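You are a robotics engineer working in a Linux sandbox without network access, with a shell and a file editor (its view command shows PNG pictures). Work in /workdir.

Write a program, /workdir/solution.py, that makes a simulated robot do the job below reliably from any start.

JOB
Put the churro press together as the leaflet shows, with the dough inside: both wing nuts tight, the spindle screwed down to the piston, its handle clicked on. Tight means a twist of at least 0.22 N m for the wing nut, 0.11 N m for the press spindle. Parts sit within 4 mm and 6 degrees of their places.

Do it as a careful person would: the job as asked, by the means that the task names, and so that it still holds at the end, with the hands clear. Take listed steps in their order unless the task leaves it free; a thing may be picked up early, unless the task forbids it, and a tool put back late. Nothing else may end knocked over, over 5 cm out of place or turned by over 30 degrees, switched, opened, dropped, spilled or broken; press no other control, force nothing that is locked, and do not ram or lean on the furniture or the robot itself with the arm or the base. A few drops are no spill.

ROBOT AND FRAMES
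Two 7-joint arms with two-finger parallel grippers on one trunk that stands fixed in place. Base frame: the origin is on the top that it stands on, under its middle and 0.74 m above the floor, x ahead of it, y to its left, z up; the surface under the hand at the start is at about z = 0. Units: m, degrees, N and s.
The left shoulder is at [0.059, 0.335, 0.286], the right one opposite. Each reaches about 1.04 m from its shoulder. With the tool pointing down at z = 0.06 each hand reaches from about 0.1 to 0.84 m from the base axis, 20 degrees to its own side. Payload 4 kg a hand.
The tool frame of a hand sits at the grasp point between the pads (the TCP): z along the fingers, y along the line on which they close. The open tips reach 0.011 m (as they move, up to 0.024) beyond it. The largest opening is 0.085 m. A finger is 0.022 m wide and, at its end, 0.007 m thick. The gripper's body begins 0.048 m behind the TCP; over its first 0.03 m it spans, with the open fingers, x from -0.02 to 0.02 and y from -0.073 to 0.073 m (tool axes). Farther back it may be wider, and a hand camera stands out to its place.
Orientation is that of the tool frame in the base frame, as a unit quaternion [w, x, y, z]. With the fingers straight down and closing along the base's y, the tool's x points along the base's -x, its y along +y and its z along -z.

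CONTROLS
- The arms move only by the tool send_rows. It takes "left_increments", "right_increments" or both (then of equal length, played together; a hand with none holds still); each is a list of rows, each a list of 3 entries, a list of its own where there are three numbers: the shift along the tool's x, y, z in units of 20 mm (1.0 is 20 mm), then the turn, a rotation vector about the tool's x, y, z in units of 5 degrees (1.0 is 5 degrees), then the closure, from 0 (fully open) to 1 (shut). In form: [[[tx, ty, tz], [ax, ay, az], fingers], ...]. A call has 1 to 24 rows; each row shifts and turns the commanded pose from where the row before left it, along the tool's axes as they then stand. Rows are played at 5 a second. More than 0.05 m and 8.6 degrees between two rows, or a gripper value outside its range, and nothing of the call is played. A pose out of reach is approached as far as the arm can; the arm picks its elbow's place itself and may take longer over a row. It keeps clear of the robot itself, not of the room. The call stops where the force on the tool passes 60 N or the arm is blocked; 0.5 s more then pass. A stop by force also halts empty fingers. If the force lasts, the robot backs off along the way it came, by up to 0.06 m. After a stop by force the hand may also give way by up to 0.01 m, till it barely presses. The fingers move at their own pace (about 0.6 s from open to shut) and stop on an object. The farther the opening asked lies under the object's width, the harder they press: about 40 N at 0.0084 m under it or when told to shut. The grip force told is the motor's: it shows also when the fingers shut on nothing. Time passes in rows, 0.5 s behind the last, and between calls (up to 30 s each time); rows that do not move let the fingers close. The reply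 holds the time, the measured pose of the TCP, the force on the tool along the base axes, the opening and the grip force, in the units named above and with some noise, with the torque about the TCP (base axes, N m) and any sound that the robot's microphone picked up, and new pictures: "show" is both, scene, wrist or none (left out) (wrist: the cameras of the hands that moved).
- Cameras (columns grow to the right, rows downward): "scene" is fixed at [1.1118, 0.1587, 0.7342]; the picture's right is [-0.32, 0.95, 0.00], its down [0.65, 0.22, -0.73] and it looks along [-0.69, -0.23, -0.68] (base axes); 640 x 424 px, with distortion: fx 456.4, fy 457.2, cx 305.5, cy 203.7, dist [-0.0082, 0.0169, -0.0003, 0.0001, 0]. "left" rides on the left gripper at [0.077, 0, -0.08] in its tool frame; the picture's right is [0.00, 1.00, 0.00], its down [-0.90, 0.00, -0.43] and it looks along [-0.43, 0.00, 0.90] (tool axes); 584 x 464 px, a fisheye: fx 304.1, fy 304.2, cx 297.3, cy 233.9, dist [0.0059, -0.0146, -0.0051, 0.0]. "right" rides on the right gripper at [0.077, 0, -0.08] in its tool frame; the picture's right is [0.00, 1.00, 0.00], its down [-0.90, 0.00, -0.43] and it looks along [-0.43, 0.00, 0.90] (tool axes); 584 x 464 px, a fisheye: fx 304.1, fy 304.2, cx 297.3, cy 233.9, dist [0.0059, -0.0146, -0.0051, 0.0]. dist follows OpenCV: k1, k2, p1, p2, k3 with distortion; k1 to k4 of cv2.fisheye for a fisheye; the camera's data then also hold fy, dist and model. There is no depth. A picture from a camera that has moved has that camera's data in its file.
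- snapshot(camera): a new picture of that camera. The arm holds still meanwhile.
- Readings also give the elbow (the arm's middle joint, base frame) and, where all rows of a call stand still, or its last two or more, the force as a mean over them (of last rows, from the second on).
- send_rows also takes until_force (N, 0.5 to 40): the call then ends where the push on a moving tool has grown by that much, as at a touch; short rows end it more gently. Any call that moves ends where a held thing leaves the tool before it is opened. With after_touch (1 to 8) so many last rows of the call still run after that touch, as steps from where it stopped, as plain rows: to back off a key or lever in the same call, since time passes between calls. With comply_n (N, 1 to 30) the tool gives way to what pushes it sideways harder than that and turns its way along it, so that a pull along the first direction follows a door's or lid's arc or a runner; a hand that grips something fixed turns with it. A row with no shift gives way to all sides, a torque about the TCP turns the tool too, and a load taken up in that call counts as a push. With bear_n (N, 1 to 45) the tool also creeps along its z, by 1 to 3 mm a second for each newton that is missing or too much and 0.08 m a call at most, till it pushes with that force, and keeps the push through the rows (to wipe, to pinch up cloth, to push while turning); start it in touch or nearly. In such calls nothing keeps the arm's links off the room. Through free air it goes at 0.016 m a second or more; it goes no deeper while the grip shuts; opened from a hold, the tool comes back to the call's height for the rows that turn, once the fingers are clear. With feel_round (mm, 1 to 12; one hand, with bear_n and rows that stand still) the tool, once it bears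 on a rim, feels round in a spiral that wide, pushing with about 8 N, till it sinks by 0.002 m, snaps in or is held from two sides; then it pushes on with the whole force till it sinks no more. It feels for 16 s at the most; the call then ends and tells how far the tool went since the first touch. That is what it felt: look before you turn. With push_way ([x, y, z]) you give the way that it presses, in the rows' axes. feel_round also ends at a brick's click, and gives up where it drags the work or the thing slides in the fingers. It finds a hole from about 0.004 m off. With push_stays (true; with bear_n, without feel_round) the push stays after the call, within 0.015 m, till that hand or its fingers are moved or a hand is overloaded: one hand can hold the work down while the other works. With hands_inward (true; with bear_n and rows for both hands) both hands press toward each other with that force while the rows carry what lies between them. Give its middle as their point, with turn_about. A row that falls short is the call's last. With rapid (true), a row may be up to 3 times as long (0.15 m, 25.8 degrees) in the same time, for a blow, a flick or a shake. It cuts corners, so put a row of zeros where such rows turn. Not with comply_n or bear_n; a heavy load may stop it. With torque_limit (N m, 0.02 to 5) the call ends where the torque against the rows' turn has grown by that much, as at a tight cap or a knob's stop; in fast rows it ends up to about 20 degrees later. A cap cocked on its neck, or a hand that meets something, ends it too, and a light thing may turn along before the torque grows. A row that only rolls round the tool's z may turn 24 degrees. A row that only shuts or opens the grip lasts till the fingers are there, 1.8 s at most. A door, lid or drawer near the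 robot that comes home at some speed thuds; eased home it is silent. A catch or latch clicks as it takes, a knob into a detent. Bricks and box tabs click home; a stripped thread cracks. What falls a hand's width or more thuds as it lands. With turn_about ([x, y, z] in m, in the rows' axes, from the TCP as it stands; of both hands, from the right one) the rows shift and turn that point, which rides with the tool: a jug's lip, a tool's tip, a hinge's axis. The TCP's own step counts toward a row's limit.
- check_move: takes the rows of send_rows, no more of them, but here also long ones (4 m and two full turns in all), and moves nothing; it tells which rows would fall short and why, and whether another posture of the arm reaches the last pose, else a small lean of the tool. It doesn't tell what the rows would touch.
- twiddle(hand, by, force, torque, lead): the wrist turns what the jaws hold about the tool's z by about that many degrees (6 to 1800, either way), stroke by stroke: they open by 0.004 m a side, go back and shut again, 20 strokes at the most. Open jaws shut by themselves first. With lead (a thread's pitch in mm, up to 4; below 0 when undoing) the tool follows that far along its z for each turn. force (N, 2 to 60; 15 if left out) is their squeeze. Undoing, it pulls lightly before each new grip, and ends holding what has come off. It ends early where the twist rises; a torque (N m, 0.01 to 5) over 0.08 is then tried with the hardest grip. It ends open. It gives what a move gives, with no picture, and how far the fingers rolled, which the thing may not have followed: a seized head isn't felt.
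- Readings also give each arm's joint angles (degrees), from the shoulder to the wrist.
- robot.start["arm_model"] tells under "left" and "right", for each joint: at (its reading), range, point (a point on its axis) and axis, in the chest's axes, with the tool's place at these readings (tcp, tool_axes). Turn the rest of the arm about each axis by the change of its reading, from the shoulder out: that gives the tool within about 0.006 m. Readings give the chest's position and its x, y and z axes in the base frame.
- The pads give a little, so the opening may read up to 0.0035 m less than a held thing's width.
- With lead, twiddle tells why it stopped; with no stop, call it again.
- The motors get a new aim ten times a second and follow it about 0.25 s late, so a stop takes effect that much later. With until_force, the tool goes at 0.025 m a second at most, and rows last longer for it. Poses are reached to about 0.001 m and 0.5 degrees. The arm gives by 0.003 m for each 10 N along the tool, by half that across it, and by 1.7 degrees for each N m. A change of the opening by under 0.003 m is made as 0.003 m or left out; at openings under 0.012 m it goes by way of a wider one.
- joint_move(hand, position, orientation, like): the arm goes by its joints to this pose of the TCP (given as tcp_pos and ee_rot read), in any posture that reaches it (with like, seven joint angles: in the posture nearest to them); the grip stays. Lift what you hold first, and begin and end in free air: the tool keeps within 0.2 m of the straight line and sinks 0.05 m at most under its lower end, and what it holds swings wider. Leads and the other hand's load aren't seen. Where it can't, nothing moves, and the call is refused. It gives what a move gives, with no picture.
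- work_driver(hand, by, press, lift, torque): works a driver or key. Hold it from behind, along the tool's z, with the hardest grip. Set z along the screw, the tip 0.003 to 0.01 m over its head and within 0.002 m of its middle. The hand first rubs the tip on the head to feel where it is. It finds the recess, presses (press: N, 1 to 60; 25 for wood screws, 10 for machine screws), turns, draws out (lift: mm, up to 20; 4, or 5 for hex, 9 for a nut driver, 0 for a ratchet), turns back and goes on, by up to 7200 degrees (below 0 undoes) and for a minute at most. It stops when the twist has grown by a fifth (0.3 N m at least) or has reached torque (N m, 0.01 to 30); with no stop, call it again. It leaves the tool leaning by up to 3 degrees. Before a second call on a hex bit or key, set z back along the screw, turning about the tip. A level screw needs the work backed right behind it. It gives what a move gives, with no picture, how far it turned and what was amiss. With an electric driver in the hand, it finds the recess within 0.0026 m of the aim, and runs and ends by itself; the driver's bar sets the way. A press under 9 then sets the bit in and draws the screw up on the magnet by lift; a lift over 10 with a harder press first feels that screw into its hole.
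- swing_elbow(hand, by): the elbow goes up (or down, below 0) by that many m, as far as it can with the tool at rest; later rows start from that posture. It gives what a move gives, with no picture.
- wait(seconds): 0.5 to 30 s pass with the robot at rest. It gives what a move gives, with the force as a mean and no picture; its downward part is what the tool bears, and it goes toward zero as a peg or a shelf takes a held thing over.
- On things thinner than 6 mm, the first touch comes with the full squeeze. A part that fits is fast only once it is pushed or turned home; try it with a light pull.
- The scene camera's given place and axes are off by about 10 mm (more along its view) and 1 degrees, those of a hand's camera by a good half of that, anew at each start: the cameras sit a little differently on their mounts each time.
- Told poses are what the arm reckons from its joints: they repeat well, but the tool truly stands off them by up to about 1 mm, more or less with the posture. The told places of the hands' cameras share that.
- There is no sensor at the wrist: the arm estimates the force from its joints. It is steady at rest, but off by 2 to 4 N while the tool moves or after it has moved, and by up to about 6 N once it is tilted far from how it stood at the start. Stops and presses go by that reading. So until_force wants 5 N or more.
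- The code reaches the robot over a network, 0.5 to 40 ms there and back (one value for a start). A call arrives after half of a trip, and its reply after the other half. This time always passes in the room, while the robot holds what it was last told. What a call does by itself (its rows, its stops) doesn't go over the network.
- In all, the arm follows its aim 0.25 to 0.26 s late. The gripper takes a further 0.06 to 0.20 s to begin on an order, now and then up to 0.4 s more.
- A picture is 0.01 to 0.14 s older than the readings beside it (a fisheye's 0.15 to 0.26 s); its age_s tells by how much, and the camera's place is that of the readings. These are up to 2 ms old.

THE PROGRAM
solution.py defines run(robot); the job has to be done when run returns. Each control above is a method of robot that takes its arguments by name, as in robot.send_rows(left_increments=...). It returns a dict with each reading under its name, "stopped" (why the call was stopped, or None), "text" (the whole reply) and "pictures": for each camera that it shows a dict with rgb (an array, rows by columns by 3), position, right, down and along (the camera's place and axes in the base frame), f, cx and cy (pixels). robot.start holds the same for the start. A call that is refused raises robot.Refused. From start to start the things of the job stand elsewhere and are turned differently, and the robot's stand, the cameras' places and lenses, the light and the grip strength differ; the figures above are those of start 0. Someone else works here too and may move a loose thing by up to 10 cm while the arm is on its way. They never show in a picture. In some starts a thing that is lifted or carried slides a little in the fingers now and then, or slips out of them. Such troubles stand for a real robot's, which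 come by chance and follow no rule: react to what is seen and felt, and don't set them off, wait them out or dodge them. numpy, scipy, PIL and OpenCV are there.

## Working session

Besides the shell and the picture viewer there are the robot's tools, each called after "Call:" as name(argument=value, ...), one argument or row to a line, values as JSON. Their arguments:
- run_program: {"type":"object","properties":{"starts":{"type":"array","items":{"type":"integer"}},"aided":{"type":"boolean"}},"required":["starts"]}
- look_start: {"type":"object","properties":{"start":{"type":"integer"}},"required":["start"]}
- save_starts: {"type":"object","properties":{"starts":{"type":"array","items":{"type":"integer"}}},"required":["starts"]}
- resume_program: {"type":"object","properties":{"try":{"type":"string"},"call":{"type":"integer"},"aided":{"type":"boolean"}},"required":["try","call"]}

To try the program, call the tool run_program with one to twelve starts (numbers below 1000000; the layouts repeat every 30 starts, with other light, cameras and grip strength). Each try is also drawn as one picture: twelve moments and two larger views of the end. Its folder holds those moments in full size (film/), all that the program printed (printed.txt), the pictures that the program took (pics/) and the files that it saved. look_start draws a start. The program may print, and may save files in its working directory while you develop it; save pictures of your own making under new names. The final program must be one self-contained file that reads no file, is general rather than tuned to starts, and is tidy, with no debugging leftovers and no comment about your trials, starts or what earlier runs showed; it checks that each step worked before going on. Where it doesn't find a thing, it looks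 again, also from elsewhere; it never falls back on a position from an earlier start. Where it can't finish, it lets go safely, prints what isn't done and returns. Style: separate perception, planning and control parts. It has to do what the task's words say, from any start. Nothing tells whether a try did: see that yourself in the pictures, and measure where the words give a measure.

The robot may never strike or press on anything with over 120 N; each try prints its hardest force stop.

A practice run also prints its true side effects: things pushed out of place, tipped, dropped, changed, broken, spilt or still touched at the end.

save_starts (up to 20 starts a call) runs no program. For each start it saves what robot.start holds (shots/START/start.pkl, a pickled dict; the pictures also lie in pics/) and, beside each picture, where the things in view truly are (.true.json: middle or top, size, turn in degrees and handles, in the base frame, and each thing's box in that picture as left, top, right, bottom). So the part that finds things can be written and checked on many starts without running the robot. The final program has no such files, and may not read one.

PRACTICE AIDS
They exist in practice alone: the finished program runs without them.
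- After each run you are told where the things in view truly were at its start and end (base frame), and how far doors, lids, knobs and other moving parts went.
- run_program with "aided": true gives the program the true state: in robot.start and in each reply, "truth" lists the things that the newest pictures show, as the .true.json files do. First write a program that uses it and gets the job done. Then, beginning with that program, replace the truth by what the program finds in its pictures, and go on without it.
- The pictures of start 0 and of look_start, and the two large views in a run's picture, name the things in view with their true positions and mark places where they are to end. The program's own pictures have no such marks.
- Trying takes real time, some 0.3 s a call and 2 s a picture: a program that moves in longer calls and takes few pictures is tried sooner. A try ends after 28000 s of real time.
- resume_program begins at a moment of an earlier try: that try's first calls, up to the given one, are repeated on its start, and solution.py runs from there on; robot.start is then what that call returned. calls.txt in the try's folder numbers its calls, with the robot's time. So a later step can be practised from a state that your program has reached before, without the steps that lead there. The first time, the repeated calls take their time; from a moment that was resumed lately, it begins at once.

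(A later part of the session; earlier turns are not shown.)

```bash
cd /workdir && cat src/2_perception*
```

```text
# ======================================================================================================
# Perception
# ======================================================================================================

# Each colour is a range of brightness, of red over green and of yellow over blue (logarithms, the table is 0).
COLOURS = {
    "red": ((-3, 0.3), (0.3, 3), (-0.1, 1.2)),
    "brass": ((-2.5, 0.6), (0, 0.6), (0.38, 5)),
    "cream": ((-1.0, 0.7), (0, 0.2), (0.11, 0.45)),
    "pale": ((-0.75, 0.8), (-0.12, 0.05), (-0.17, -0.02)),
    "black": ((-4, -0.75), (-0.4, 0.15), (-0.4, 0.15)),
    "tray": ((-1.0, 0), (-0.3, -0.08), (-0.38, -0.14)),
}
GOOD_FIT = 0.55
FEWEST_POINTS = 18

# How far a fit may move a thing along and turn it about its own axes (m, radians).
ON_TABLE = np.array([0.006, 0.006, 0.0015, 0.004, 0.004, 0.15])
ON_PRESS = np.array([0.004, 0.004, 0.001, 0.004, 0.004, 0.05])
IN_HAND = np.array([0.002, 0.002, 0.0004, 0.004, 0.006, 0.02])
UNCALIBRATED = np.array([0.012, 0.012, 0.015, 0.04, 0.04, 0.1])
LOOSELY = np.array([0.006, 0.006, 0.006, 0.08, 0.08, 0.2])
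MOUNT = np.array([0.006, 0.006, 0.006, 0.012, 0.012, 0.012])


class Camera:
    """What is learnt about one camera: the colour of the table in its pictures and how it sits on its mount."""

    def __init__(self, picture):
        pixels = np.log(picture["rgb"][::4, ::4].reshape(-1, 3) + 1.0)
        light = pixels.mean(1)
        pixels = pixels[(light >= np.percentile(light, 75)) & (light <= np.percentile(light, 97))]
        warmth = pixels[:, 0] - pixels[:, 2]
        low, high = np.percentile(warmth, [45, 90])
        self.white = np.exp(np.median(pixels[(warmth >= low) & (warmth <= high)], 0))
        self.mount = np.eye(4)


class View:
    """One picture, with the hand that shows in it."""

    def __init__(self, picture, camera, hand=None):
        self.picture, self.camera, self.hand = picture, camera, hand
        self.told = frame(picture["position"], np.stack([picture[k] for k in ("right", "down", "along")], 1))
        self.image = ((picture["rgb"] + 1.0) / camera.white).astype(np.float32)

    @property
    def eye(self):
        return (self.told @ self.camera.mount)[:3, 3]

    def project(self, points, mount=None):
        lens, k = self.picture, self.picture["dist"]
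        pose = self.told @ (self.camera.mount if mount is None else mount)
        x, y, z = np.moveaxis(carry(inv(pose), points), -1, 0)
        if lens["model"] == "fisheye":
            radius = np.maximum(np.hypot(x, y), 1e-9)
            angle = np.arctan2(radius, z)
            scale = angle * np.polyval([*k[::-1], 1], angle ** 2) / radius
        else:
            z = np.maximum(z, 1e-3)
            scale = np.polyval([k[4], k[1], k[0], 1], np.minimum((x * x + y * y) / (z * z), 2)) / z
        return np.stack([lens["cx"] + lens["f"] * x * scale, lens["cy"] + lens["fy"] * y * scale], -1)

    def frames(self, pixels):
        size = np.array(self.image.shape[1::-1])
        return (np.abs(pixels - size / 2) < size / 2 - 6).all(-1) & (norm(pixels - size / 2, axis=-1) < 0.55 * size[0])

    def shows(self, points, others=()):
        """Which points lie in the picture with neither the hand nor another thing before them."""
        free = self.frames(self.project(points))
        for thing in [*others, self.hand] if self.hand else others:
            free &= ~hides(thing, points, self.eye, 0.7 * MM)
        return free

    def sample(self, pixels, image=None):
        pixels = np.clip(pixels, -50, 2000).astype(np.float32)
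        return cv2.remap(self.image if image is None else image, pixels[..., 0], pixels[..., 1], cv2.INTER_LINEAR,
                         borderMode=cv2.BORDER_REPLICATE)

    def top_view(self, grid, z):
        """The picture as it would look from straight above if everything in it lay at height z."""
        pixels = self.project(np.dstack([grid, np.full(grid.shape[:2], z)]))
        inside = self.frames(pixels)
        step = np.median(norm(np.diff(pixels, axis=0), axis=2)[inside[1:]]) if inside[1:].any() else 1
        return self.sample(pixels, cv2.GaussianBlur(self.image, (0, 0), max(0.5, 0.4 * step))), inside


def hides(thing, points, eye, grow):
    to_own = inv(thing.pose)
    start = carry(to_own, points)
    way = carry(to_own, eye) - start
    return np.any([shape.stops(start, way, grow) for shape in thing.model.shapes], 0)


def has_colour(image, colour):
    """1 where the image has that colour, else 0. "busy" is the restless look of knurled steel."""
    if colour == "busy":
        grey = image.mean(-1)
        mean, square = cv2.blur(grey, (5, 5)), cv2.blur(grey * grey, (5, 5))
        return ((square - mean * mean > (0.1 * mean) ** 2) & (image[..., 0] < 1.25 * image[..., 2])).astype(np.float32)
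    red, green, blue = np.moveaxis(np.log(np.maximum(image, 1e-3)), -1, 0)
    values = ((red + green + blue) / 3, red - green, (red + green) / 2 - blue)
    return np.all([(v > low) & (v < high) for v, (low, high) in zip(values, COLOURS[colour])], 0).astype(np.float32)


def square_grid(centre, radius, step):
    line_up = np.arange(-round(radius / step), round(radius / step) + 1) * step
    return np.stack(np.meshgrid(centre[0] + line_up, centre[1] + line_up, indexing="ij"), -1)


def edge_directions(image):
    """The direction of the edge at each pixel as cosine and sine of twice its angle, faded where it is weak."""
    along_x, along_y = (cv2.Sobel(np.sqrt(image), cv2.CV_32F, dx, dy) / 8 for dx, dy in ((0, 1), (1, 0)))
    xx, yy, xy = (along_x ** 2).sum(2), (along_y ** 2).sum(2), (along_x * along_y).sum(2)
    strength = xx + yy + 0.03 ** 2
    return (xx - yy) / strength, 2 * xy / strength


def propose(model, view, centre, radius, z, count):
    """The likeliest upright poses within a square, from the model's level edges and colours."""
    step = max(1.5 * MM, 0.012 * max(norm(shape.lines("t")[0][0][0, :2]) for shape in model.shapes) * 2.2)
    rim = int(0.115 / step)
    grid = square_grid(centre, radius + rim * step, step)
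    size = len(grid) - 2 * rim
    edges, paints = [], []
    for shape in model.shapes:
        lines = shape.lines([letter for letter in shape.edges if letter in "tb"])
        if lines or shape.colour:
            image, inside = view.top_view(grid, z + shape.top)
            cosine, sine = (channel * inside for channel in edge_directions(image))
            edges += [(cosine, sine, point, tangent) for points, tangents in lines
                      for point, tangent in zip(points[::2], tangents[::2])]
            if shape.colour:
                paint = has_colour(image, shape.colour) * inside
                paints += [(paint, point) for point in shape.face()]
    best, best_yaw = np.full((size, size), -np.inf), np.zeros((size, size))
    for yaw in [0] if model.is_round else range(0, 180, 4):
        spin = turn("z", yaw)[:2, :2]

        def window(channel, point):
            i, j = rim + np.rint(spin @ point[:2] / step).astype(int)
            return channel[i:i + size, j:j + size]

        score = np.zeros((size, size), np.float32)
        for cosine, sine, point, tangent in edges:
            angle = 2 * (np.arctan2(tangent[1], tangent[0]) + np.radians(yaw))
            score -= window(cosine, point) * float(np.cos(angle) / len(edges))
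            score -= window(sine, point) * float(np.sin(angle) / len(edges))
        for paint, point in paints:
            score += window(paint, point) / len(paints)
        best_yaw[score > best] = yaw
        best = np.maximum(best, score)
    poses, near = [], int(0.012 / step)
    for _ in range(count):
        i, j = np.unravel_index(np.argmax(best), best.shape)
        poses.append(shift(*grid[rim + i, rim + j], z) @ turn("z", best_yaw[i, j]))
        best[max(0, i - near):i + near + 1, max(0, j - near):j + near + 1] = -np.inf
    return poses


@dataclass
class Trace:
    """Points of a model's outline and the edges of one picture that they are paired with."""
    view: View
    points: np.ndarray
    pixels: np.ndarray
    normals: np.ndarray
    weights: np.ndarray

    def misses(self, pose, mount=None):
        return ((self.view.project(carry(pose, self.points), mount) - self.pixels) * self.normals).sum(1)


def outline(thing, view, others):
    """The points of the thing's outline that the view shows, in its own frame, their pixels and normals there."""
    eye = carry(inv(thing.pose), view.eye)
    lines = [found for shape in thing.model.shapes for found in shape.lines(shape.edges, eye)]
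    points, tangents = (np.vstack(column) for column in zip(*lines))
    world = carry(thing.pose, points)
    seen = view.shows(world, others) & ~hides(thing, world, view.eye, -0.3 * MM)
    pixels = view.project(world[seen])
    along = view.project(carry(thing.pose, points + 1e-4 * tangents)[seen]) - pixels
    return points[seen], pixels, along[:, ::-1] * (-1, 1) / (norm(along, axis=1, keepdims=True) + 1e-12)


def edge_peaks(view, pixels, normals, span):
    """Steps across an outline and, for each of its points, how sure it is that an edge lies at each step."""
    steps = np.arange(-span - 2, span + 2.01, 0.25)
    across, along = pixels[:, None] + normals[:, None] * steps[:, None], normals[:, None, ::-1] * (1, -1)
    profile = sum(view.sample(across + k * along) for k in (-1, 0, 1)) / 3
    slope = 4 * norm(gaussian_filter1d(profile, 2.8, axis=1, order=1), axis=2)
    slope /= np.sqrt(gaussian_filter1d(profile.mean(2), 8, axis=1))
    peak = (slope >= np.roll(slope, 1, 1)) & (slope > np.roll(slope, -1, 1)) & (np.abs(steps) <= span)
    excess = np.maximum(slope - 0.02, 0)
    return steps, peak * excess / (excess + 0.04)


def trace(thing, view, others, span=2):
    """Pairs each visible point of the thing's outline with an edge within span pixels."""
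    points, pixels, normals = outline(thing, view, others)
    if len(points) == 0:
        return Trace(view, points, pixels, normals, np.zeros(0))
    steps, peaks = edge_peaks(view, pixels, normals, span)
    pick = np.argmax(peaks * np.exp(-0.85 * (steps / span) ** 2), 1)
    return Trace(view, points, pixels + normals * steps[pick, None], normals, peaks[np.arange(len(points)), pick])


def sweep(thing, view, others, slack):
    """Tries all shifts and headings within the slack and gives the one that puts most of the outline on edges."""
    points, pixels, normals = outline(thing, view, others)
    if len(points) == 0:
        return np.zeros(6)
    found = Trace(view, points, pixels, normals, None)
    rates = np.stack([found.misses(thing.pose @ nudge(1e-5 * unit)) / 1e-5 for unit in np.eye(6)])
    travel = np.sqrt((rates ** 2).mean(1)) * slack
    span = min(np.ceil(np.abs(rates.T * slack).sum(1).max()), 40)
    steps, peaks = edge_peaks(view, pixels, normals, span)
    best, rows = np.zeros(6), np.arange(len(points))
    counts = np.clip(np.rint(travel / 0.8), 0, (9, 9, 3, 0, 0, 3)).astype(int)
    reach = slack * (counts > 0)
    for _ in range(2):
        pace = reach / np.maximum(counts, 1)
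        blur = max(0.7, 0.5 * (pace * travel / np.maximum(slack, 1e-9)).max())
        merit = gaussian_filter1d(peaks, 4 * blur, axis=1) * 10 * blur
        tries = np.stack(np.meshgrid(*(np.arange(-n, n + 1) for n in counts)), -1).reshape(-1, 6) * pace + best
        index = np.clip(np.rint((tries @ rates - steps[0]) * 4), 0, len(steps) - 1).astype(int)
        score = np.minimum(merit, 1)[rows, index].mean(1) - 0.03 * ((tries / np.maximum(slack, 1e-9)) ** 2).sum(1)
        best, reach, counts = tries[np.argmax(score)], pace * 1.5, np.minimum(counts, 3)
    return best


def solve(misses, weights, slack, values, tolerance):
    """Robust least squares; slack tells how far each value is expected to stray from zero.

    Neighbouring edge points share their errors, so together they count only as a few dozen would.
    """
    for _ in range(3):
        miss = misses(values)
        slope = np.stack([(misses(values + 1e-5 * unit) - miss) / 1e-5 for unit in np.eye(len(values))], 1)
        trust = weights / (1 + (miss / tolerance) ** 2) * 400 / max(len(miss), 40)
        firmness = 1 / np.maximum(slack, 1e-6) ** 2
        values = values - np.linalg.solve(slope.T * trust @ slope + np.diag(firmness),
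                                          slope.T * trust @ miss + firmness * values)
    return values


def quality(thing, view, others):
    """From 0 to 1: how much of the outline lies on edges."""
    found = trace(thing, view, others)
    if len(found.points) < FEWEST_POINTS:
        return 0.0
    return np.mean((np.abs(found.misses(thing.pose)) < 1.1) * np.minimum(1, 3 * found.weights))


def likeness(thing, view, others):
    """From 0.2 to 1: how much of the thing's faces has its colour."""
    shares = []
    for shape in thing.model.shapes:
        if shape.colour in COLOURS:
            face = carry(thing.pose, shape.face())
            face = face[view.shows(face, others) & ~hides(thing, face, view.eye, -0.3 * MM)]
            if len(face):
                shares += list(has_colour(view.sample(view.project(face)[None]), shape.colour)[0])
    return min(1, 0.2 + np.mean(shares)) if shares else 1


def fit(thing, view, others, slack):
    """The thing, moved so that its outline lies on the picture's edges."""
    slack = slack * [1, 1, 1, 1, 1, not thing.model.is_round]
    values = sweep(thing, view, others, slack)
    for _ in range(2):
        found = trace(Thing(thing.model, thing.pose @ nudge(values)), view, others)
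        if len(found.points) < FEWEST_POINTS:
            return Thing(thing.model, thing.pose)
        values = solve(lambda v: found.misses(thing.pose @ nudge(v)), found.weights, slack / 2, values, 0.6)
    moved = Thing(thing.model, thing.pose @ nudge(values))
    moved.worth = quality(moved, view, others)
    return moved


def share_shown(thing, view, others):
    """How much of the thing's top the view shows."""
    rims = [points for shape in thing.model.shapes if shape.edges for points, _ in shape.lines("t")]
    return view.shows(carry(thing.pose, np.vstack(rims)), others).mean()


def search(model, view, centre, radius, z, others):
    """Things of this model that stand upright at about height z near the centre."""
    fits = [fit(Thing(model, pose), view, others, ON_TABLE) for pose in propose(model, view, centre, radius, z, 3)]
    for thing in fits:
        thing.worth *= likeness(thing, view, others)
    return [thing for thing in fits if thing.worth > GOOD_FIT and share_shown(thing, view, others) > 0.6]


def patches(views, colour, centre, radius):
    """Middles and areas of the patches of one colour on the table, the largest first."""
    step = 5 * MM
    grid = square_grid(centre, radius, step)
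    votes, seen = 0, 0
    for view in views:
        image, inside = view.top_view(grid, TRAY_FLOOR)
        if view.hand:
            inside &= ~hides(view.hand, np.insert(grid.reshape(-1, 2), 2, 0, 1), view.eye, 0).reshape(inside.shape)
        votes, seen = votes + has_colour(image, colour) * inside, seen + inside
    mask = cv2.morphologyEx((votes > 0.45 * seen).astype(np.uint8), cv2.MORPH_OPEN, np.ones((3, 3)))
    _, _, stats, middles = cv2.connectedComponentsWithStats(mask)
    found = [(grid[0, 0] + step * middle[::-1], area * step ** 2) for middle, area in zip(middles[1:], stats[1:, 4])]
    return sorted(found, key=lambda patch: -patch[1])


def calibrate(camera, sightings, bench):
    """Finds the camera's mount from pictures of the stand that were taken with the hand turned differently.

    Each sighting is a view and the stand as fitted to that view alone. Gives the stand and the worst quality.
    """
    guess = bench.stand.pose
    stands = [Thing(STAND, facing(stand, heading(guess))) for _, stand in sightings]
    views = [view for view, _ in sightings]
    slack, values = np.r_[0.02, 0.02, 0.0005, 0.002, 0.002, 0.1, MOUNT], np.zeros(12)
    traces = [trace(stand, view, bench.parts_on(stand)) for view, stand in zip(views, stands)]
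    for tolerance in (20, 3, 0.7, 0.5, 0.5):
        values = solve(lambda v: np.concatenate([t.misses(guess @ nudge(v[:6]), nudge(v[6:])) for t in traces]),
                       4 * np.concatenate([t.weights for t in traces]), slack, values, tolerance)
        stand, camera.mount = Thing(STAND, guess @ nudge(values[:6])), nudge(values[6:])
        if tolerance < 3:
            traces = [trace(stand, view, bench.parts_on(stand)) for view in views]
    return stand, min(quality(stand, view, bench.parts_on(stand)) for view in views)


class Bench:
    """What is known of the things on the table."""

    def __init__(self):
        self.stand = None
        self.trays = []
        self.loose = []
        self.fitted = {}

    def parts_on(self, stand):
        """The fitted parts as they would lie on this stand."""
        pose = facing(stand, heading(self.stand.pose))
        return [Thing(part.model, pose @ on_stand) for part, on_stand in self.fitted.items()]

    def press(self):
        """The stand and the parts on it, by name."""
        return {"stand": self.stand, **dict(zip((part.name for part in self.fitted), self.parts_on(self.stand)))}

    def things(self, without=None):
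        return [thing for thing in [*self.press().values(), *self.loose] if thing is not without]

    def seat(self, part, height):
        """Where the part's foot lies at this height (mm) on the stand, centred on what guides it."""
        guide = self.press()[part.guide].pose
        centre = self.stand.pose if part.guide == "stand" else shift(*guide[:2, 3] - self.stand.place[:2]) @ self.stand.pose
        return centre @ shift(part.x * MM, 0, height * MM)

    def see_stand(self, view, held=()):
        """Brings the stand's pose up to date. Tells whether the view showed it."""
        def fitted(pose):
            stand = Thing(STAND, at_height(upright(facing(Thing(STAND, pose), heading(self.stand.pose))), 0))
            return fit(stand, view, [*self.parts_on(stand), *held], ON_PRESS)

        stand = fitted(self.stand.pose)
        if stand.worth < 0.7:
            stand = max(stand, *map(fitted, propose(STAND, view, self.stand.place, 0.12, 0, 2)), key=lambda s: s.worth)
        if stand.worth > GOOD_FIT:
            self.stand = stand
        return stand.worth > GOOD_FIT

    def see_part(self, part, view, slack, held=()):
        """Fits a part that is on the stand."""
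        press = self.press()
        thing = press.pop(part.name)
        return fit(thing, view, [*press.values(), *held], slack)

    def survey(self, view, centre, radius):
        """Brings the loose parts near the centre up to date."""
        wanted = [part.model for part in PARTS if part not in self.fitted]
        press = list(self.press().values())
        unseen = [thing for thing in self.loose
                  if np.abs(thing.place[:2] - centre[:2]).max() > radius or share_shown(thing, view, press) < 0.8]
        found = [thing for model in dict.fromkeys(wanted) for thing in search(model, view, centre, radius, TRAY_FLOOR, press)]
        self.loose = []
        for thing in sorted(found + unseen, key=lambda t: 0.05 * (t in unseen) - t.worth):
            if thing.model in wanted and clearance([thing], surfaces(self.things())) > -1 * MM:
                wanted.remove(thing.model)
                self.loose.append(thing)
```

```bash
cd /workdir && cat src/3_planning* src/4_control*
```

```text
# ======================================================================================================
# Planning
# ======================================================================================================

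WRIST = 0.3095                    # from the TCP back to the wrist
NEAREST, FARTHEST = 0.26, 0.72    # from the shoulder to the wrist
MOST_ROLL = 140
LEANS = (0, 8, 16, 24, -8, -16)   # above 0 the camera rises over the part and the wrist draws away from it
OVER_LOOSE_PARTS = 0.115
OVER_EVERYTHING = 0.37
ROW_LENGTH, ROW_TURN = 0.04, 8.0


def yaw_of(tool):
    return np.degrees(np.arctan2(-tool[0, 1], tool[1, 1]))


def straight(start, goal, pace=ROW_LENGTH, spin=None, turn_pace=ROW_TURN):
    """Poses a row apart from start to goal; spin is the turn about the vertical, by default the shorter way."""
    spin = wrap(yaw_of(goal) - yaw_of(start)) if spin is None else spin
    rest = Rotation.from_matrix((inv(start) @ turn("z", -spin) @ goal)[:3, :3]).as_rotvec()
    way = goal[:3, 3] - start[:3, 3]
    count = int(max(1, np.ceil(norm(way) / pace - 1e-6), np.ceil((abs(spin) + np.degrees(norm(rest))) / turn_pace - 1e-6)))
    return [frame(start[:3, 3] + share * way, (turn("z", share * spin) @ start @ nudge([0, 0, 0, *share * rest]))[:3, :3])
            for share in np.arange(1, count + 1) / count]


class Reach:
    """Where one arm gets with its elbow up. Roll is the hand's turn away from the middle of its last joint."""

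    def __init__(self, shoulder):
        self.shoulder = shoulder

    def to_wrist(self, tool):
        return carry(tool, (0, 0, -WRIST)) - self.shoulder

    def bearing(self, tool):
        x, y, _ = self.to_wrist(tool)
        return np.degrees(np.arctan2(y, x))

    def roll(self, tool):
        return wrap(yaw_of(tool) - self.bearing(tool) - 180)

    def pointing_down(self, place, roll=0):
        return shift(*place) @ turn("z", self.bearing(shift(*place) @ DOWN) + 180 + roll) @ DOWN

    def strain(self, tool):
        """0 where the arm is at ease, infinite where it does not get."""
        stretch, roll = norm(self.to_wrist(tool)), abs(self.roll(tool))
        if not NEAREST <= stretch <= FARTHEST or roll > MOST_ROLL:
            return np.inf
        return (max(0, 0.30 - stretch, stretch - 0.67) / 0.025) ** 2 + (roll / MOST_ROLL) ** 4

    def within(self, tool):
        """The pose itself, or the nearest one at its height that is in reach."""
        way = self.to_wrist(tool)
        low, high = (np.sqrt(max(limit ** 2 - way[2] ** 2, 0.01)) for limit in (NEAREST - 0.005, FARTHEST + 0.005))
        return shift(*way[:2] * (np.clip(norm(way[:2]), low, high) / norm(way[:2]) - 1)) @ tool

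    def route(self, start, goal, carried, obstacles, lowest=0):
        """Up, across and down, as low as the obstacles allow. carried holds things in the tool frame."""
        spin = self.roll(goal) - self.roll(start) + wrap(self.bearing(goal) - self.bearing(start))
        if norm(goal[:2, 3] - start[:2, 3]) < 0.008 and apart(start, goal)[1] < 3:
            return [self.within(pose) for pose in straight(start, goal)]
        hangs = start[2, 3] - carry(start, surfaces(carried))[:, 2].min()
        z = max(start[2, 3], goal[2, 3], lowest, OVER_LOOSE_PARTS + hangs)
        while True:
            across = [self.within(pose) for pose in straight(at_height(start, z), at_height(goal, z), spin=spin)]
            if z > OVER_EVERYTHING or all(clearance(moved(carried, pose), obstacles) > 0.02 for pose in across):
                break
            z += 0.015
        up, down = straight(start, at_height(start, z)), straight(at_height(goal, z), goal)
        return [*map(self.within, up), *across, *map(self.within, down)]


def holding(part, lean):
    """The pose of the tool in the frame of the part that it holds."""
    tips = (part.tips + 11 * abs(np.sin(np.radians(lean)))) * MM
    return shift(z=tips) @ DOWN @ turn("y", lean) @ shift(z=-tip_reach(part.width * MM))


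def open_gap(part):
    return (part.width + part.spread) * MM


def crowding(part, tool, obstacles):
    """0 where the open hand has room at this pose, infinite where it would touch something."""
    room = clearance([Thing(gripper(open_gap(part)), tool)], obstacles)
    return np.inf if room < 3 * MM else (max(0, 0.016 - room) / 0.004) ** 2


@dataclass
class Plan:
    """One way of carrying a part to the stand: yaw is its heading as it is taken, way_round that on the stand."""
    cost: float
    side: str
    thing: Thing
    lean: float
    yaw: float
    way_round: float


def passing_height(part, bench):
    """The height (mm) at which the part's foot is clear of all that is on the stand."""
    return max(surfaces(bench.press().values())[:, 2].max() / MM, part.entry) + 15


def placings(part, bench, reach, hold):
    """The cost of each way round at which the part can be put on the stand with this hold, the cheapest first."""
    press, costs = surfaces(bench.press().values()), []
    for way_round in part.ways_round:
        high, low = (bench.seat(part, height) @ turn("z", way_round) @ hold
                     for height in (passing_height(part, bench), part.release))
        cost = max(reach.strain(high), reach.strain(low))
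        if cost < np.inf:
            costs.append((cost + crowding(part, low, press), way_round))
    return sorted(costs)


def plans(part, thing, bench, reaches):
    """The ways of carrying this thing to its place."""
    obstacles, found = surfaces(bench.things(without=thing)), []
    yaws = range(0, 360, 15) if part.model.is_round else heading(thing.pose) + np.array([0, 180])
    for (side, reach), lean in product(reaches.items(), LEANS):
        hold = holding(part, lean)
        place_cost, way_round = min(placings(part, bench, reach, hold), default=(np.inf, 0))
        for yaw in yaws if place_cost < np.inf else ():
            tool = facing(thing, yaw) @ hold
            cost = max(reach.strain(tool), reach.strain(raised(tool, 0.05)))
            if cost < np.inf:
                cost += crowding(part, tool, obstacles) + place_cost + (abs(lean) / 8) * (1 if lean > 0 else 1.6)
                found.append(Plan(cost, side, thing, lean, yaw, way_round))
    return [plan for plan in found if plan.cost < np.inf]


# ======================================================================================================
# Arm control
# ======================================================================================================

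class Link:
    """The line to the robot, with its newest readings and all that it has heard."""

    def __init__(self, robot):
        self.robot, self.readings, self.sounds = robot, robot.start, []

    def call(self, control, **arguments):
        try:
            reply = getattr(self.robot, control)(**arguments)
        except self.robot.Refused as refusal:
            raise Setback(f"{control} was refused: {refusal}") from None
        if "left_tcp_pos" in reply:
            self.readings = reply
        self.sounds += [line for line in reply["text"].splitlines() if line.startswith("heard")]
        return reply


class Arm:
    """One arm with its gripper and camera. aim is the pose it was last told, load what it holds, in the tool frame."""

    def __init__(self, link, side):
        self.link, self.side = link, side
        start = link.readings
        chest = frame(start["chest position"], np.transpose(start["chest axes"]))
        self.reach = Reach(carry(chest, start["arm_model"][side]["point"][1]))
        self.camera = Camera(start["pictures"][side])
        self.aim, self.gap, self.load = self.pose, FULL_GAP, None

    def reading(self, name):
        return self.link.readings[f"{self.side}_{name}"]

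    @property
    def pose(self):
        return frame(self.reading("tcp_pos"), Rotation.from_quat(np.roll(self.reading("ee_rot"), -1)).as_matrix())

    @property
    def held(self):
        """A list of what it holds, in the base frame."""
        return moved([self.load], self.pose) if self.load else []

    def view(self, picture):
        return View(picture, self.camera, Thing(jaws(self.reading("finger_gap")), self.pose))

    def look(self):
        return self.view(self.link.call("snapshot", camera=self.side)["pictures"][self.side])

    def rows(self, poses):
        closure = float(np.clip(1 - self.gap / FULL_GAP, 0, 1))
        steps = [inv(before) @ after for before, after in zip([self.aim, *poses], poses)]
        return {f"{self.side}_increments": [
            [(step[:3, 3] / 0.02).tolist(), (Rotation.from_matrix(step[:3, :3]).as_rotvec(degrees=True) / 5).tolist(), closure]
            for step in steps]}

    def play(self, poses, **options):
        """Sends the tool through these poses, one a row. Gives the reason if it was stopped."""
        for first in range(0, len(poses), 24):
            batch = poses[first:first + 24]
            stopped = self.link.call("send_rows", **self.rows(batch), **options)["stopped"]
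            if stopped:
                way = batch[-1][:3, 3] - self.aim[:3, 3]
                if "row's line" in stopped and norm(way) > 0:
                    self.aim = shift(*way * ((self.pose[:3, 3] - self.aim[:3, 3]) @ way) / (way @ way)) @ self.aim
                else:
                    self.aim = self.pose
                if self.load and "left the tool" in stopped:
                    raise Slipped("it slipped out of the fingers")
                return stopped
            self.aim = batch[-1]
        return None

    def rest(self, rows=2):
        self.play([self.aim] * rows)

    def follow(self, poses):
        """Moves through free air and comes to rest."""
        stopped = self.play([*poses, poses[-1], poses[-1]])
        if stopped:
            raise Setback(stopped)
        distance, angle = apart(self.pose, poses[-1])
        if distance > 4 * MM or angle > 3:
            self.aim = self.pose
            raise Setback(f"the {self.side} hand fell short by {distance / MM:.0f} mm and {angle:.0f} degrees")

    def move(self, goal):
        self.follow(straight(self.aim, goal, 0.03))

    def travel(self, goal, obstacles, lowest=0):
        carried = [Thing(gripper(self.reading("finger_gap") if self.load else self.gap), np.eye(4))]
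        self.follow(self.reach.route(self.aim, goal, carried + [self.load] * bool(self.load), obstacles, lowest))

    def lower(self, goal, force):
        """Goes slowly to the goal. Tells whether it touched something before."""
        return bool(self.play([*straight(self.aim, goal, 4 * MM), goal], until_force=force))

    def press(self, force, rows, **options):
        """Pushes straight down with this force for some rows."""
        stopped = self.play([self.aim] * rows, bear_n=force, push_way=(-self.aim[2, :3]).tolist(), **options)
        if not stopped:
            self.aim = raised(self.pose, -max(0, self.reading("contact_force")[2]) / 1500)

    def go_by_joints(self, goal, like):
        orientation = np.roll(Rotation.from_matrix(goal[:3, :3]).as_quat(), 1)
        stopped = self.link.call("joint_move", hand=self.side, position=goal[:3, 3].tolist(),
                                 orientation=orientation.tolist(), like=list(like))["stopped"]
        self.aim = self.pose if stopped else goal

    def rise(self, by):
        """Draws straight up out of contact, then tells the arm its pose anew, which is in doubt after a touch."""
        self.play([self.reach.within(pose) for pose in straight(self.aim, raised(self.aim, by), 0.015)])
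        self.go_by_joints(self.pose, self.reading("joint angles"))

    def raise_elbow(self):
        self.link.call("swing_elbow", hand=self.side, by=0.2)

    def set_fingers(self, gap):
        """Opens or shuts the fingers and gives the opening they come to."""
        self.gap = gap
        for _ in range(3):
            if not self.play([self.aim]):
                break
        return self.reading("finger_gap")

    def let_go(self, gap):
        self.load = None
        self.set_fingers(gap)

    def twist(self):
        """The torque against a clockwise turn, read at rest."""
        self.rest(1)
        return self.reading("torque")[2]
```

```bash
cd /workdir && cat src/5_job*
```

```text
# ======================================================================================================
# The job
# ======================================================================================================

PARK = np.array([0.27, 0.51, 0.42])
PARK_POSTURE = (-40, 0, 0, 90, 0, 90, 0)
ATTEMPTS = 5
STROKE_START, STROKE_END = 110, -70
SEATED_TWIST = 0.35     # N m; the readings stray by up to 0.15
NUT_TWIST = 0.48
SPINDLE_TWIST = 0.14    # the pads slip on the knob before it gets much tighter
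WING_PLAY = 28          # degrees by which the pads slip round a nut's hub before they meet its wings
PROBES = [(0, 0), *((1.3 * MM * np.cos(a), 1.3 * MM * np.sin(a)) for a in np.radians([0, 180, 60, 240, 120, 300]))]


class Job:
    def __init__(self, robot):
        self.link = Link(robot)
        self.arms = {side: Arm(self.link, side) for side in SIDES}
        self.bench = Bench()
        self.arm = None
        self.calibrated = set()
        self.searched = set()
        self.taken_from = None
        self.axis = None
        self.done = []

    # Moving about

    def travel(self, goal, lowest=0):
        self.arm.travel(goal, surfaces(self.bench.things()), lowest)

    def parking_pose(self, arm):
        return arm.reach.pointing_down(PARK * (1, np.sign(arm.reach.shoulder[1]), 1))

    def park(self):
        if self.arm:
            self.arm.gap = FULL_GAP
            self.travel(self.parking_pose(self.arm))
            self.arm = None

    def use(self, side):
        """Makes this arm the working one; the other goes out of the way."""
        if self.arm is not self.arms[side]:
            self.park()
            self.arm = self.arms[side]
        if side not in self.calibrated:
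            self.calibrate()
        return self.arm

    def easiest_side(self, place):
        """The arm that gets to this place best with its fingers straight down."""
        def cost(arm):
            tool = arm.reach.pointing_down(place)
            return min(arm.reach.strain(tool), 100 + apart(tool, arm.reach.within(tool))[0]) - (arm is self.arm)
        return min(self.arms.values(), key=cost).side

    def look_down(self, place, z, roll=0):
        self.arm.gap = FULL_GAP
        self.travel(self.arm.reach.within(self.arm.reach.pointing_down((*place[:2], z), roll)))
        return self.arm.look()

    # Finding things

    def get_ready(self):
        """Parks both arms with their elbows up and finds the stand and the trays roughly."""
        pictures = self.link.readings["pictures"]
        scene = Camera(pictures["scene"])
        views = [View(pictures["scene"], scene), *(arm.view(pictures[arm.side]) for arm in self.arms.values())]
        for arm in self.arms.values():
            if arm.aim[2, 3] < OVER_EVERYTHING - 0.01:
                arm.play(straight(arm.aim, at_height(arm.aim, OVER_EVERYTHING)))
            arm.go_by_joints(self.parking_pose(arm), PARK_POSTURE)
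        views.append(View(self.link.call("snapshot", camera="scene")["pictures"]["scene"], scene))
        lookouts = [(arm, (x, y * np.sign(arm.reach.shoulder[1]), OVER_EVERYTHING))
                    for arm in self.arms.values() for x, y in ((0.55, 0.05), (0.5, 0.35))]
        while True:
            plates = [middle for middle, area in patches(views, "red", (0.45, 0), 0.5) if area > 0.009]
            self.bench.trays = [middle for middle, area in patches(views, "tray", (0.45, 0), 0.5)[:2] if area > 0.02]
            if (plates and len(self.bench.trays) == 2) or not lookouts:
                break
            arm, place = lookouts.pop()
            arm.follow(straight(arm.aim, arm.reach.within(arm.reach.pointing_down(place))))
            views.append(arm.look())
            arm.follow(straight(arm.aim, self.parking_pose(arm)))
        if not plates:
            raise Stuck("the stand is nowhere to be seen")
        self.bench.stand = Thing(STAND, shift(*plates[0]))

    def calibrate(self):
        """Looks at the stand with the hand turned four ways to learn how the camera sits on its mount."""
        bench, sightings = self.bench, []
        z = surfaces(bench.press().values())[:, 2].max() + 0.06
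        for roll in (-40, -120, 40, 120, 80, 0, -80, -130):
            view = self.look_down(bench.stand.place, z, roll)
            poses = propose(STAND, view, bench.stand.place, 0.12, 0, 2)
            stand = max((fit(Thing(STAND, pose), view, bench.parts_on(Thing(STAND, pose)), UNCALIBRATED) for pose in poses),
                        key=lambda thing: thing.worth)
            if stand.worth > GOOD_FIT:
                sightings = [(v, s) for v, s in sightings if norm(s.place - stand.place) < 0.035] + [(view, stand)]
                bench.stand = Thing(STAND, at_height(upright(facing(stand, heading(bench.stand.pose))), 0))
            if len(sightings) >= 4:
                stand, worth = calibrate(self.arm.camera, sightings[-4:], bench)
                if worth > GOOD_FIT:
                    bench.stand = stand
                    self.calibrated.add(self.arm.side)
                    return
                self.arm.camera.mount = np.eye(4)
        raise Stuck(f"the {self.arm.side} camera does not make out the stand")

    def hunt(self, part):
        """Looks over the trays, then about the stand, until the part is found."""
        bench = self.bench
        shoulder = (self.arm or self.arms["right"]).reach.shoulder[:2]
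        trays = sorted(bench.trays, key=lambda tray: (tuple(tray) in self.searched, norm(tray - shoulder)))
        for roll, centre in [(roll, centre) for roll in (0, 100, -100) for centre in [*trays, bench.stand.place[:2]]]:
            if any(thing.model is part.model for thing in bench.loose):
                return
            self.use(self.easiest_side((*centre, 0.2)))
            bench.survey(self.look_down(centre, 0.27, roll), centre, 0.2)
            self.searched.add(tuple(centre))
        if not any(thing.model is part.model for thing in bench.loose):
            raise Stuck(f"the {part.name} is nowhere to be seen")

    def look_at_press(self):
        view = self.arm.look()
        if not self.bench.see_stand(view, self.arm.held):
            raise Setback("the stand is not where it was")
        return view

    # Taking a part

    def plan(self, part):
        self.hunt(part)
        reaches = {side: arm.reach for side, arm in self.arms.items()}
        found = [plan for thing in self.bench.loose if thing.model is part.model
                 for plan in plans(part, thing, self.bench, reaches)]

        def cost(plan):
            if self.arm is not self.arms[plan.side]:
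                return plan.cost + 2
            return plan.cost + abs(wrap(plan.yaw - yaw_of(self.arm.aim))) / 500

        if not found:
            raise Stuck(f"neither hand gets at the {part.name}")
        return min(found, key=cost)

    def take(self, part):
        """Takes the part off its tray. Gives the plan by which it did."""
        plan = self.plan(part)
        arm = self.use(plan.side)
        arm.gap = open_gap(part)
        tool = facing(plan.thing, plan.yaw) @ holding(part, plan.lean)
        self.travel(arm.reach.within(at_height(tool, OVER_LOOSE_PARTS + 0.035)))
        arm.raise_elbow()
        self.bench.survey(arm.look(), plan.thing.place, 0.14)

        plan = self.plan(part)
        arm = self.use(plan.side)
        arm.gap = open_gap(part)
        hold, over = holding(part, plan.lean), part.model.height - part.tips * MM + 0.012
        self.travel(raised(facing(plan.thing, plan.yaw) @ hold, over))
        thing = fit(plan.thing, arm.look(), self.bench.things(without=plan.thing), ON_TABLE)
        if thing.worth < GOOD_FIT:
            raise Setback("it is not where it was")
        pose = at_height(upright(facing(thing, plan.yaw)), TRAY_FLOOR)
        arm.move(raised(pose @ hold, over - 0.006))
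        if arm.lower(pose @ hold, 8) and arm.pose[2, 3] > (pose @ hold)[2, 3] + 2.5 * MM:
            raise Setback("the fingers met something on their way down")
        self.grip(part)
        arm.load = Thing(part.model, inv(arm.pose) @ facing(thing, plan.yaw))
        arm.load.pose[1, 3] = 0
        self.bench.loose.remove(plan.thing)
        self.taken_from = pose
        self.see_load(arm.look())
        return plan

    def grip(self, part):
        """Shuts the fingers on the part; on a soft one in short steps, as they overshoot after a long one."""
        arm = self.arm
        for extra in (10, 4.5) if part.squeeze else ():
            arm.set_fingers((part.squeeze + extra) * MM)
        gap = arm.set_fingers(part.squeeze * MM)
        if part.squeeze:
            arm.rest()
            if arm.reading("grasp_force") < 0.6:
                raise Setback("the fingers feel nothing")
        elif not -4 < gap / MM - part.width < 2:
            raise Setback(f"the fingers closed to {gap / MM:.1f} mm")

    def see_load(self, view):
        """Brings up to date how the part lies in the fingers."""
        arm = self.arm
        thing = fit(arm.held[0], view, (), IN_HAND)
        slid = fit(arm.held[0], view, (), LOOSELY)
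        if slid.worth > thing.worth + 0.12:
            thing = fit(slid, view, (), LOOSELY)
        if thing.worth > GOOD_FIT:
            arm.load = Thing(thing.model, inv(arm.pose) @ thing.pose, thing.worth)
        return thing.worth > GOOD_FIT

    # Putting it on the stand

    def tool_for(self, part, height, way_round):
        return self.bench.seat(part, height) @ turn("z", way_round) @ inv(self.arm.load.pose)

    def line_up(self, part, way_round):
        """Looks at the stand, the part's guide and the part in the fingers."""
        view, bench = self.look_at_press(), self.bench
        self.see_load(view)
        for guide in bench.fitted:
            if guide.name == part.guide:
                thing = bench.see_part(guide, view, IN_HAND, self.arm.held)
                if thing.worth > 0.65 and share_shown(thing, view, self.arm.held) > 0.4:
                    bench.fitted[guide] = inv(bench.stand.pose) @ thing.pose

    def put_in(self, part, way_round):
        """Carries the held part over its place and lowers it in, without letting go."""
        arm, bench = self.arm, self.bench
        height = passing_height(part, bench)
        for _ in range(3):
            before = bench.stand.pose
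            self.travel(arm.reach.within(self.tool_for(part, height + 10, way_round)))
            self.line_up(part, way_round)
            if apart(before, bench.stand.pose)[0] < 0.01:
                break
            way_round = min(placings(part, bench, arm.reach, inv(arm.load.pose)), default=(0, way_round))[1]
        arm.move(self.tool_for(part, height, way_round))
        for probe in PROBES if part.on_dough else PROBES[:3]:
            arm.move(self.tool_for(part, part.entry + 12, way_round))
            self.line_up(part, way_round)
            arm.move(shift(*probe) @ self.tool_for(part, part.entry + 5, way_round))
            goal = shift(*probe) @ self.tool_for(part, part.release, way_round)
            touched = arm.lower(goal if part.on_dough else raised(goal, -6 * MM), 6 if part.on_dough else 7)
            far_enough = goal[2, 3] + min(5, (part.entry - part.release) / 2) * MM
            if touched and not part.on_dough and arm.pose[2, 3] > far_enough:
                arm.press(10, 3, feel_round=4)
            if arm.pose[2, 3] < far_enough:
                return
            arm.rise(self.tool_for(part, part.entry + 12, way_round)[2, 3] - arm.aim[2, 3])
        raise Setback("it does not go in")

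    def note_fitted(self, part, height):
        stand = self.bench.stand.pose
        way_round = heading(self.arm.held[0].pose) - heading(stand)
        self.bench.fitted[part] = inv(stand) @ self.bench.seat(part, height) @ turn("z", way_round)

    def withdraw(self, part):
        """Lets go and draws the hand up till it is clear of the press."""
        arm = self.arm
        arm.let_go(open_gap(part))
        top = surfaces(self.bench.press().values())[:, 2].max()
        arm.rise(top + 0.045 - arm.aim[2, 3])

    def confirm(self, part, height):
        """Looks whether the part sits in its place at this height, if need be from other sides."""
        bench = self.bench
        for roll in (None, 0, 90, -90):
            if roll is not None:
                self.look_down(bench.seat(part, 0)[:3, 3], surfaces(bench.press().values())[:, 2].max() + 0.045, roll)
            view = self.look_at_press()
            thing = bench.see_part(part, view, ON_PRESS)
            off = inv(bench.seat(part, height)) @ thing.pose
            if thing.worth * min(1, 2 * likeness(thing, view, ())) > GOOD_FIT and norm(off[:3, 3]) < 3.5 * MM:
                bench.fitted[part] = inv(bench.stand.pose) @ thing.pose
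                return
        raise Setback("it is not seen in its place")

    # Screwing and clicking

    def grip_on_press(self, part, roll):
        """Takes hold of a part that sits on the press, with the fingers straight down and about this roll."""
        bench = self.bench
        hold = holding(part, 0)
        arm = self.use(self.easiest_side((bench.press()[part.name].pose @ hold)[:3, 3]))

        def tool():
            thing = bench.press()[part.name]
            return upright(facing(thing, yaw_of(arm.reach.pointing_down(thing.place, roll)))) @ hold

        arm.gap = open_gap(part)
        over = part.model.height - part.tips * MM + 0.012
        self.travel(arm.reach.within(raised(tool(), over)))
        thing = bench.see_part(part, self.look_at_press(), ON_PRESS)
        if thing.worth > GOOD_FIT:
            bench.fitted[part] = inv(bench.stand.pose) @ thing.pose
        arm.move(raised(tool(), over - 0.006))
        if arm.lower(tool(), 8) and arm.pose[2, 3] > tool()[2, 3] + 2.5 * MM:
            raise Setback("the fingers met something on their way down")
        self.grip(part)
        arm.load = Thing(part.model, inv(hold))

    def roll(self, degrees, pace, z=None, **options):
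        """Turns the tool clockwise about its upright axis. Tells whether it was stopped."""
        aim = self.arm.aim
        goal = shift(*self.axis, aim[2, 3] if z is None else z) @ turn("z", yaw_of(aim) - degrees) @ DOWN
        return bool(self.arm.play(straight(aim, goal, spin=-degrees, turn_pace=pace), **options))

    def screw(self, part):
        """Screws the held part down, half a turn at a stroke, until it is tight."""
        arm, bench = self.arm, self.bench
        self.axis = arm.aim[:2, 3]
        start = bench.fitted[part][2, 3]
        grip_height = arm.aim[2, 3] - start
        to_go = (start / MM - part.seat) / part.pitch * 360
        turned, free, binds = 0, [], 0
        tighten = self.tighten_nut if part.model is NUT else self.tighten_spindle

        def height(degrees):
            return max(part.seat * MM, start - degrees / 360 * part.pitch * MM)

        while turned < to_go + 900 and binds < 4:
            before = arm.reach.roll(arm.aim)
            if before < STROKE_END + 3:
                load = arm.load
                arm.let_go(open_gap(part) + 0.01 * (part.model is NUT))
                self.roll(-180, 23)
                self.grip(part)
                arm.load = load
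                continue
            stroke = before - STROKE_END
            stopped = self.roll(stroke, 23 if turned + stroke < to_go - 200 else 12, grip_height + height(turned + stroke),
                                torque_limit=SEATED_TWIST)
            turned += before - arm.reach.roll(arm.aim)
            self.note_fitted(part, height(turned) / MM)
            binds += stopped
            if not stopped:
                free.append(arm.reading("torque")[2])
            seated = turned > to_go + 270 or (stopped and height(turned) < (part.seat + 2.5) * MM)
            if seated and tighten(np.median(free or [0.08])):
                self.note_fitted(part, part.seat)
                twist = arm.twist()
                arm.let_go(open_gap(part))
                if twist - arm.twist() > part.twist:
                    return
                break
        raise Setback("it does not get tight")

    def tighten_nut(self, free):
        """Turns on in small steps till the pads drive the wings hard enough. Tells whether they did."""
        arm = self.arm
        for step in (8, 8, *[3] * 13):
            self.roll(step, 8)
            if arm.twist() - free > NUT_TWIST:
                arm.load = Thing(NUT, turn("z", -WING_PLAY) @ arm.load.pose)
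                return True
        return False

    def tighten_spindle(self, free):
        """Turns on with the pads slipping on the knob. Tells whether that took a twist."""
        twists = []
        for _ in range(2):
            self.roll(12, 6)
            twists.append(self.arm.twist() - free)
        return np.mean(twists) > SPINDLE_TWIST

    def click(self, part):
        """Presses on the handle's hub with shut fingers until it is heard to snap."""
        bench = self.bench
        place = bench.seat(part, part.release)[:3, 3] + (0, 0, part.model.height + tip_reach(0))
        arm = self.use(self.easiest_side(place))
        arm.gap = 0
        self.travel(arm.reach.within(arm.reach.pointing_down(place + (0, 0, 0.025))))
        self.look_at_press()
        tool = arm.reach.pointing_down((*bench.seat(part, 0)[:2, 3], place[2]))
        arm.move(raised(tool, 0.008))
        arm.lower(raised(tool, -0.008), 6)
        for force in (14, 24, 34, 45, 45):
            if self.snapped():
                break
            arm.press(force, 8)
        arm.rise(0.04 + arm.pose[2, 3] - arm.aim[2, 3])
        if not self.snapped():
            raise Setback("it was not heard to click")

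    def snapped(self):
        return any("snap" in sound or "click" in sound for sound in self.link.sounds)

    # The steps

    def fit_part(self, part):
        bench = self.bench
        self.link.sounds.clear()
        if part not in bench.fitted:
            plan = self.take(part)
            self.put_in(part, plan.way_round)
            self.note_fitted(part, part.release if part.pitch else part.seat)
            if not part.pitch or plan.lean:
                self.withdraw(part)
                self.confirm(part, part.release if part.pitch else part.seat)
        if part.pitch:
            if not self.arm.load:
                self.grip_on_press(part, STROKE_START - 90 * (part.model is NUT))
            self.screw(part)
            self.withdraw(part)
        elif part.model is HANDLE:
            self.click(part)
            self.arm.set_fingers(FULL_GAP)
        else:
            return
        self.confirm(part, part.seat)

    def put_back(self, part):
        """Sets the held part down where it was taken."""
        arm = self.arm
        tool = self.taken_from @ inv(arm.load.pose)
        self.travel(arm.reach.within(raised(tool, 0.015)))
        arm.lower(raised(tool, -0.008 * (not part.squeeze)), 6)

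    def recover(self, part):
        """Frees the hand after a setback and sees whether the part is still on the press."""
        arm, bench = self.arm, self.bench
        if arm and arm.load and part not in bench.fitted and arm.reading("finger_gap") > (part.width - 6) * MM:
            with suppress(Setback):
                arm.rise(0.02)
                self.put_back(part)
        if arm:
            arm.let_go(max(open_gap(part), arm.reading("finger_gap")))
            arm.rise(0.05)
        if part in bench.fitted:
            try:
                self.confirm(part, bench.fitted[part][2, 3] / MM)
            except Setback:
                del bench.fitted[part]

    def run(self):
        self.get_ready()
        for part in PARTS:
            for _ in range(ATTEMPTS):
                try:
                    self.fit_part(part)
                    break
                except Setback as setback:
                    print(f"{part.name}: {setback}")
                    self.recover(part)
            else:
                raise Stuck(f"the {part.name} could not be fitted")
            self.done.append(part)
            print(f"{part.name}: done")


def run(robot):
    job = Job(robot)
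    try:
        job.run()
    except (Stuck, Setback) as reason:
        print(f"Giving up: {reason}. Not done:", ", ".join(part.name for part in PARTS if part not in job.done))
    job.park()
```

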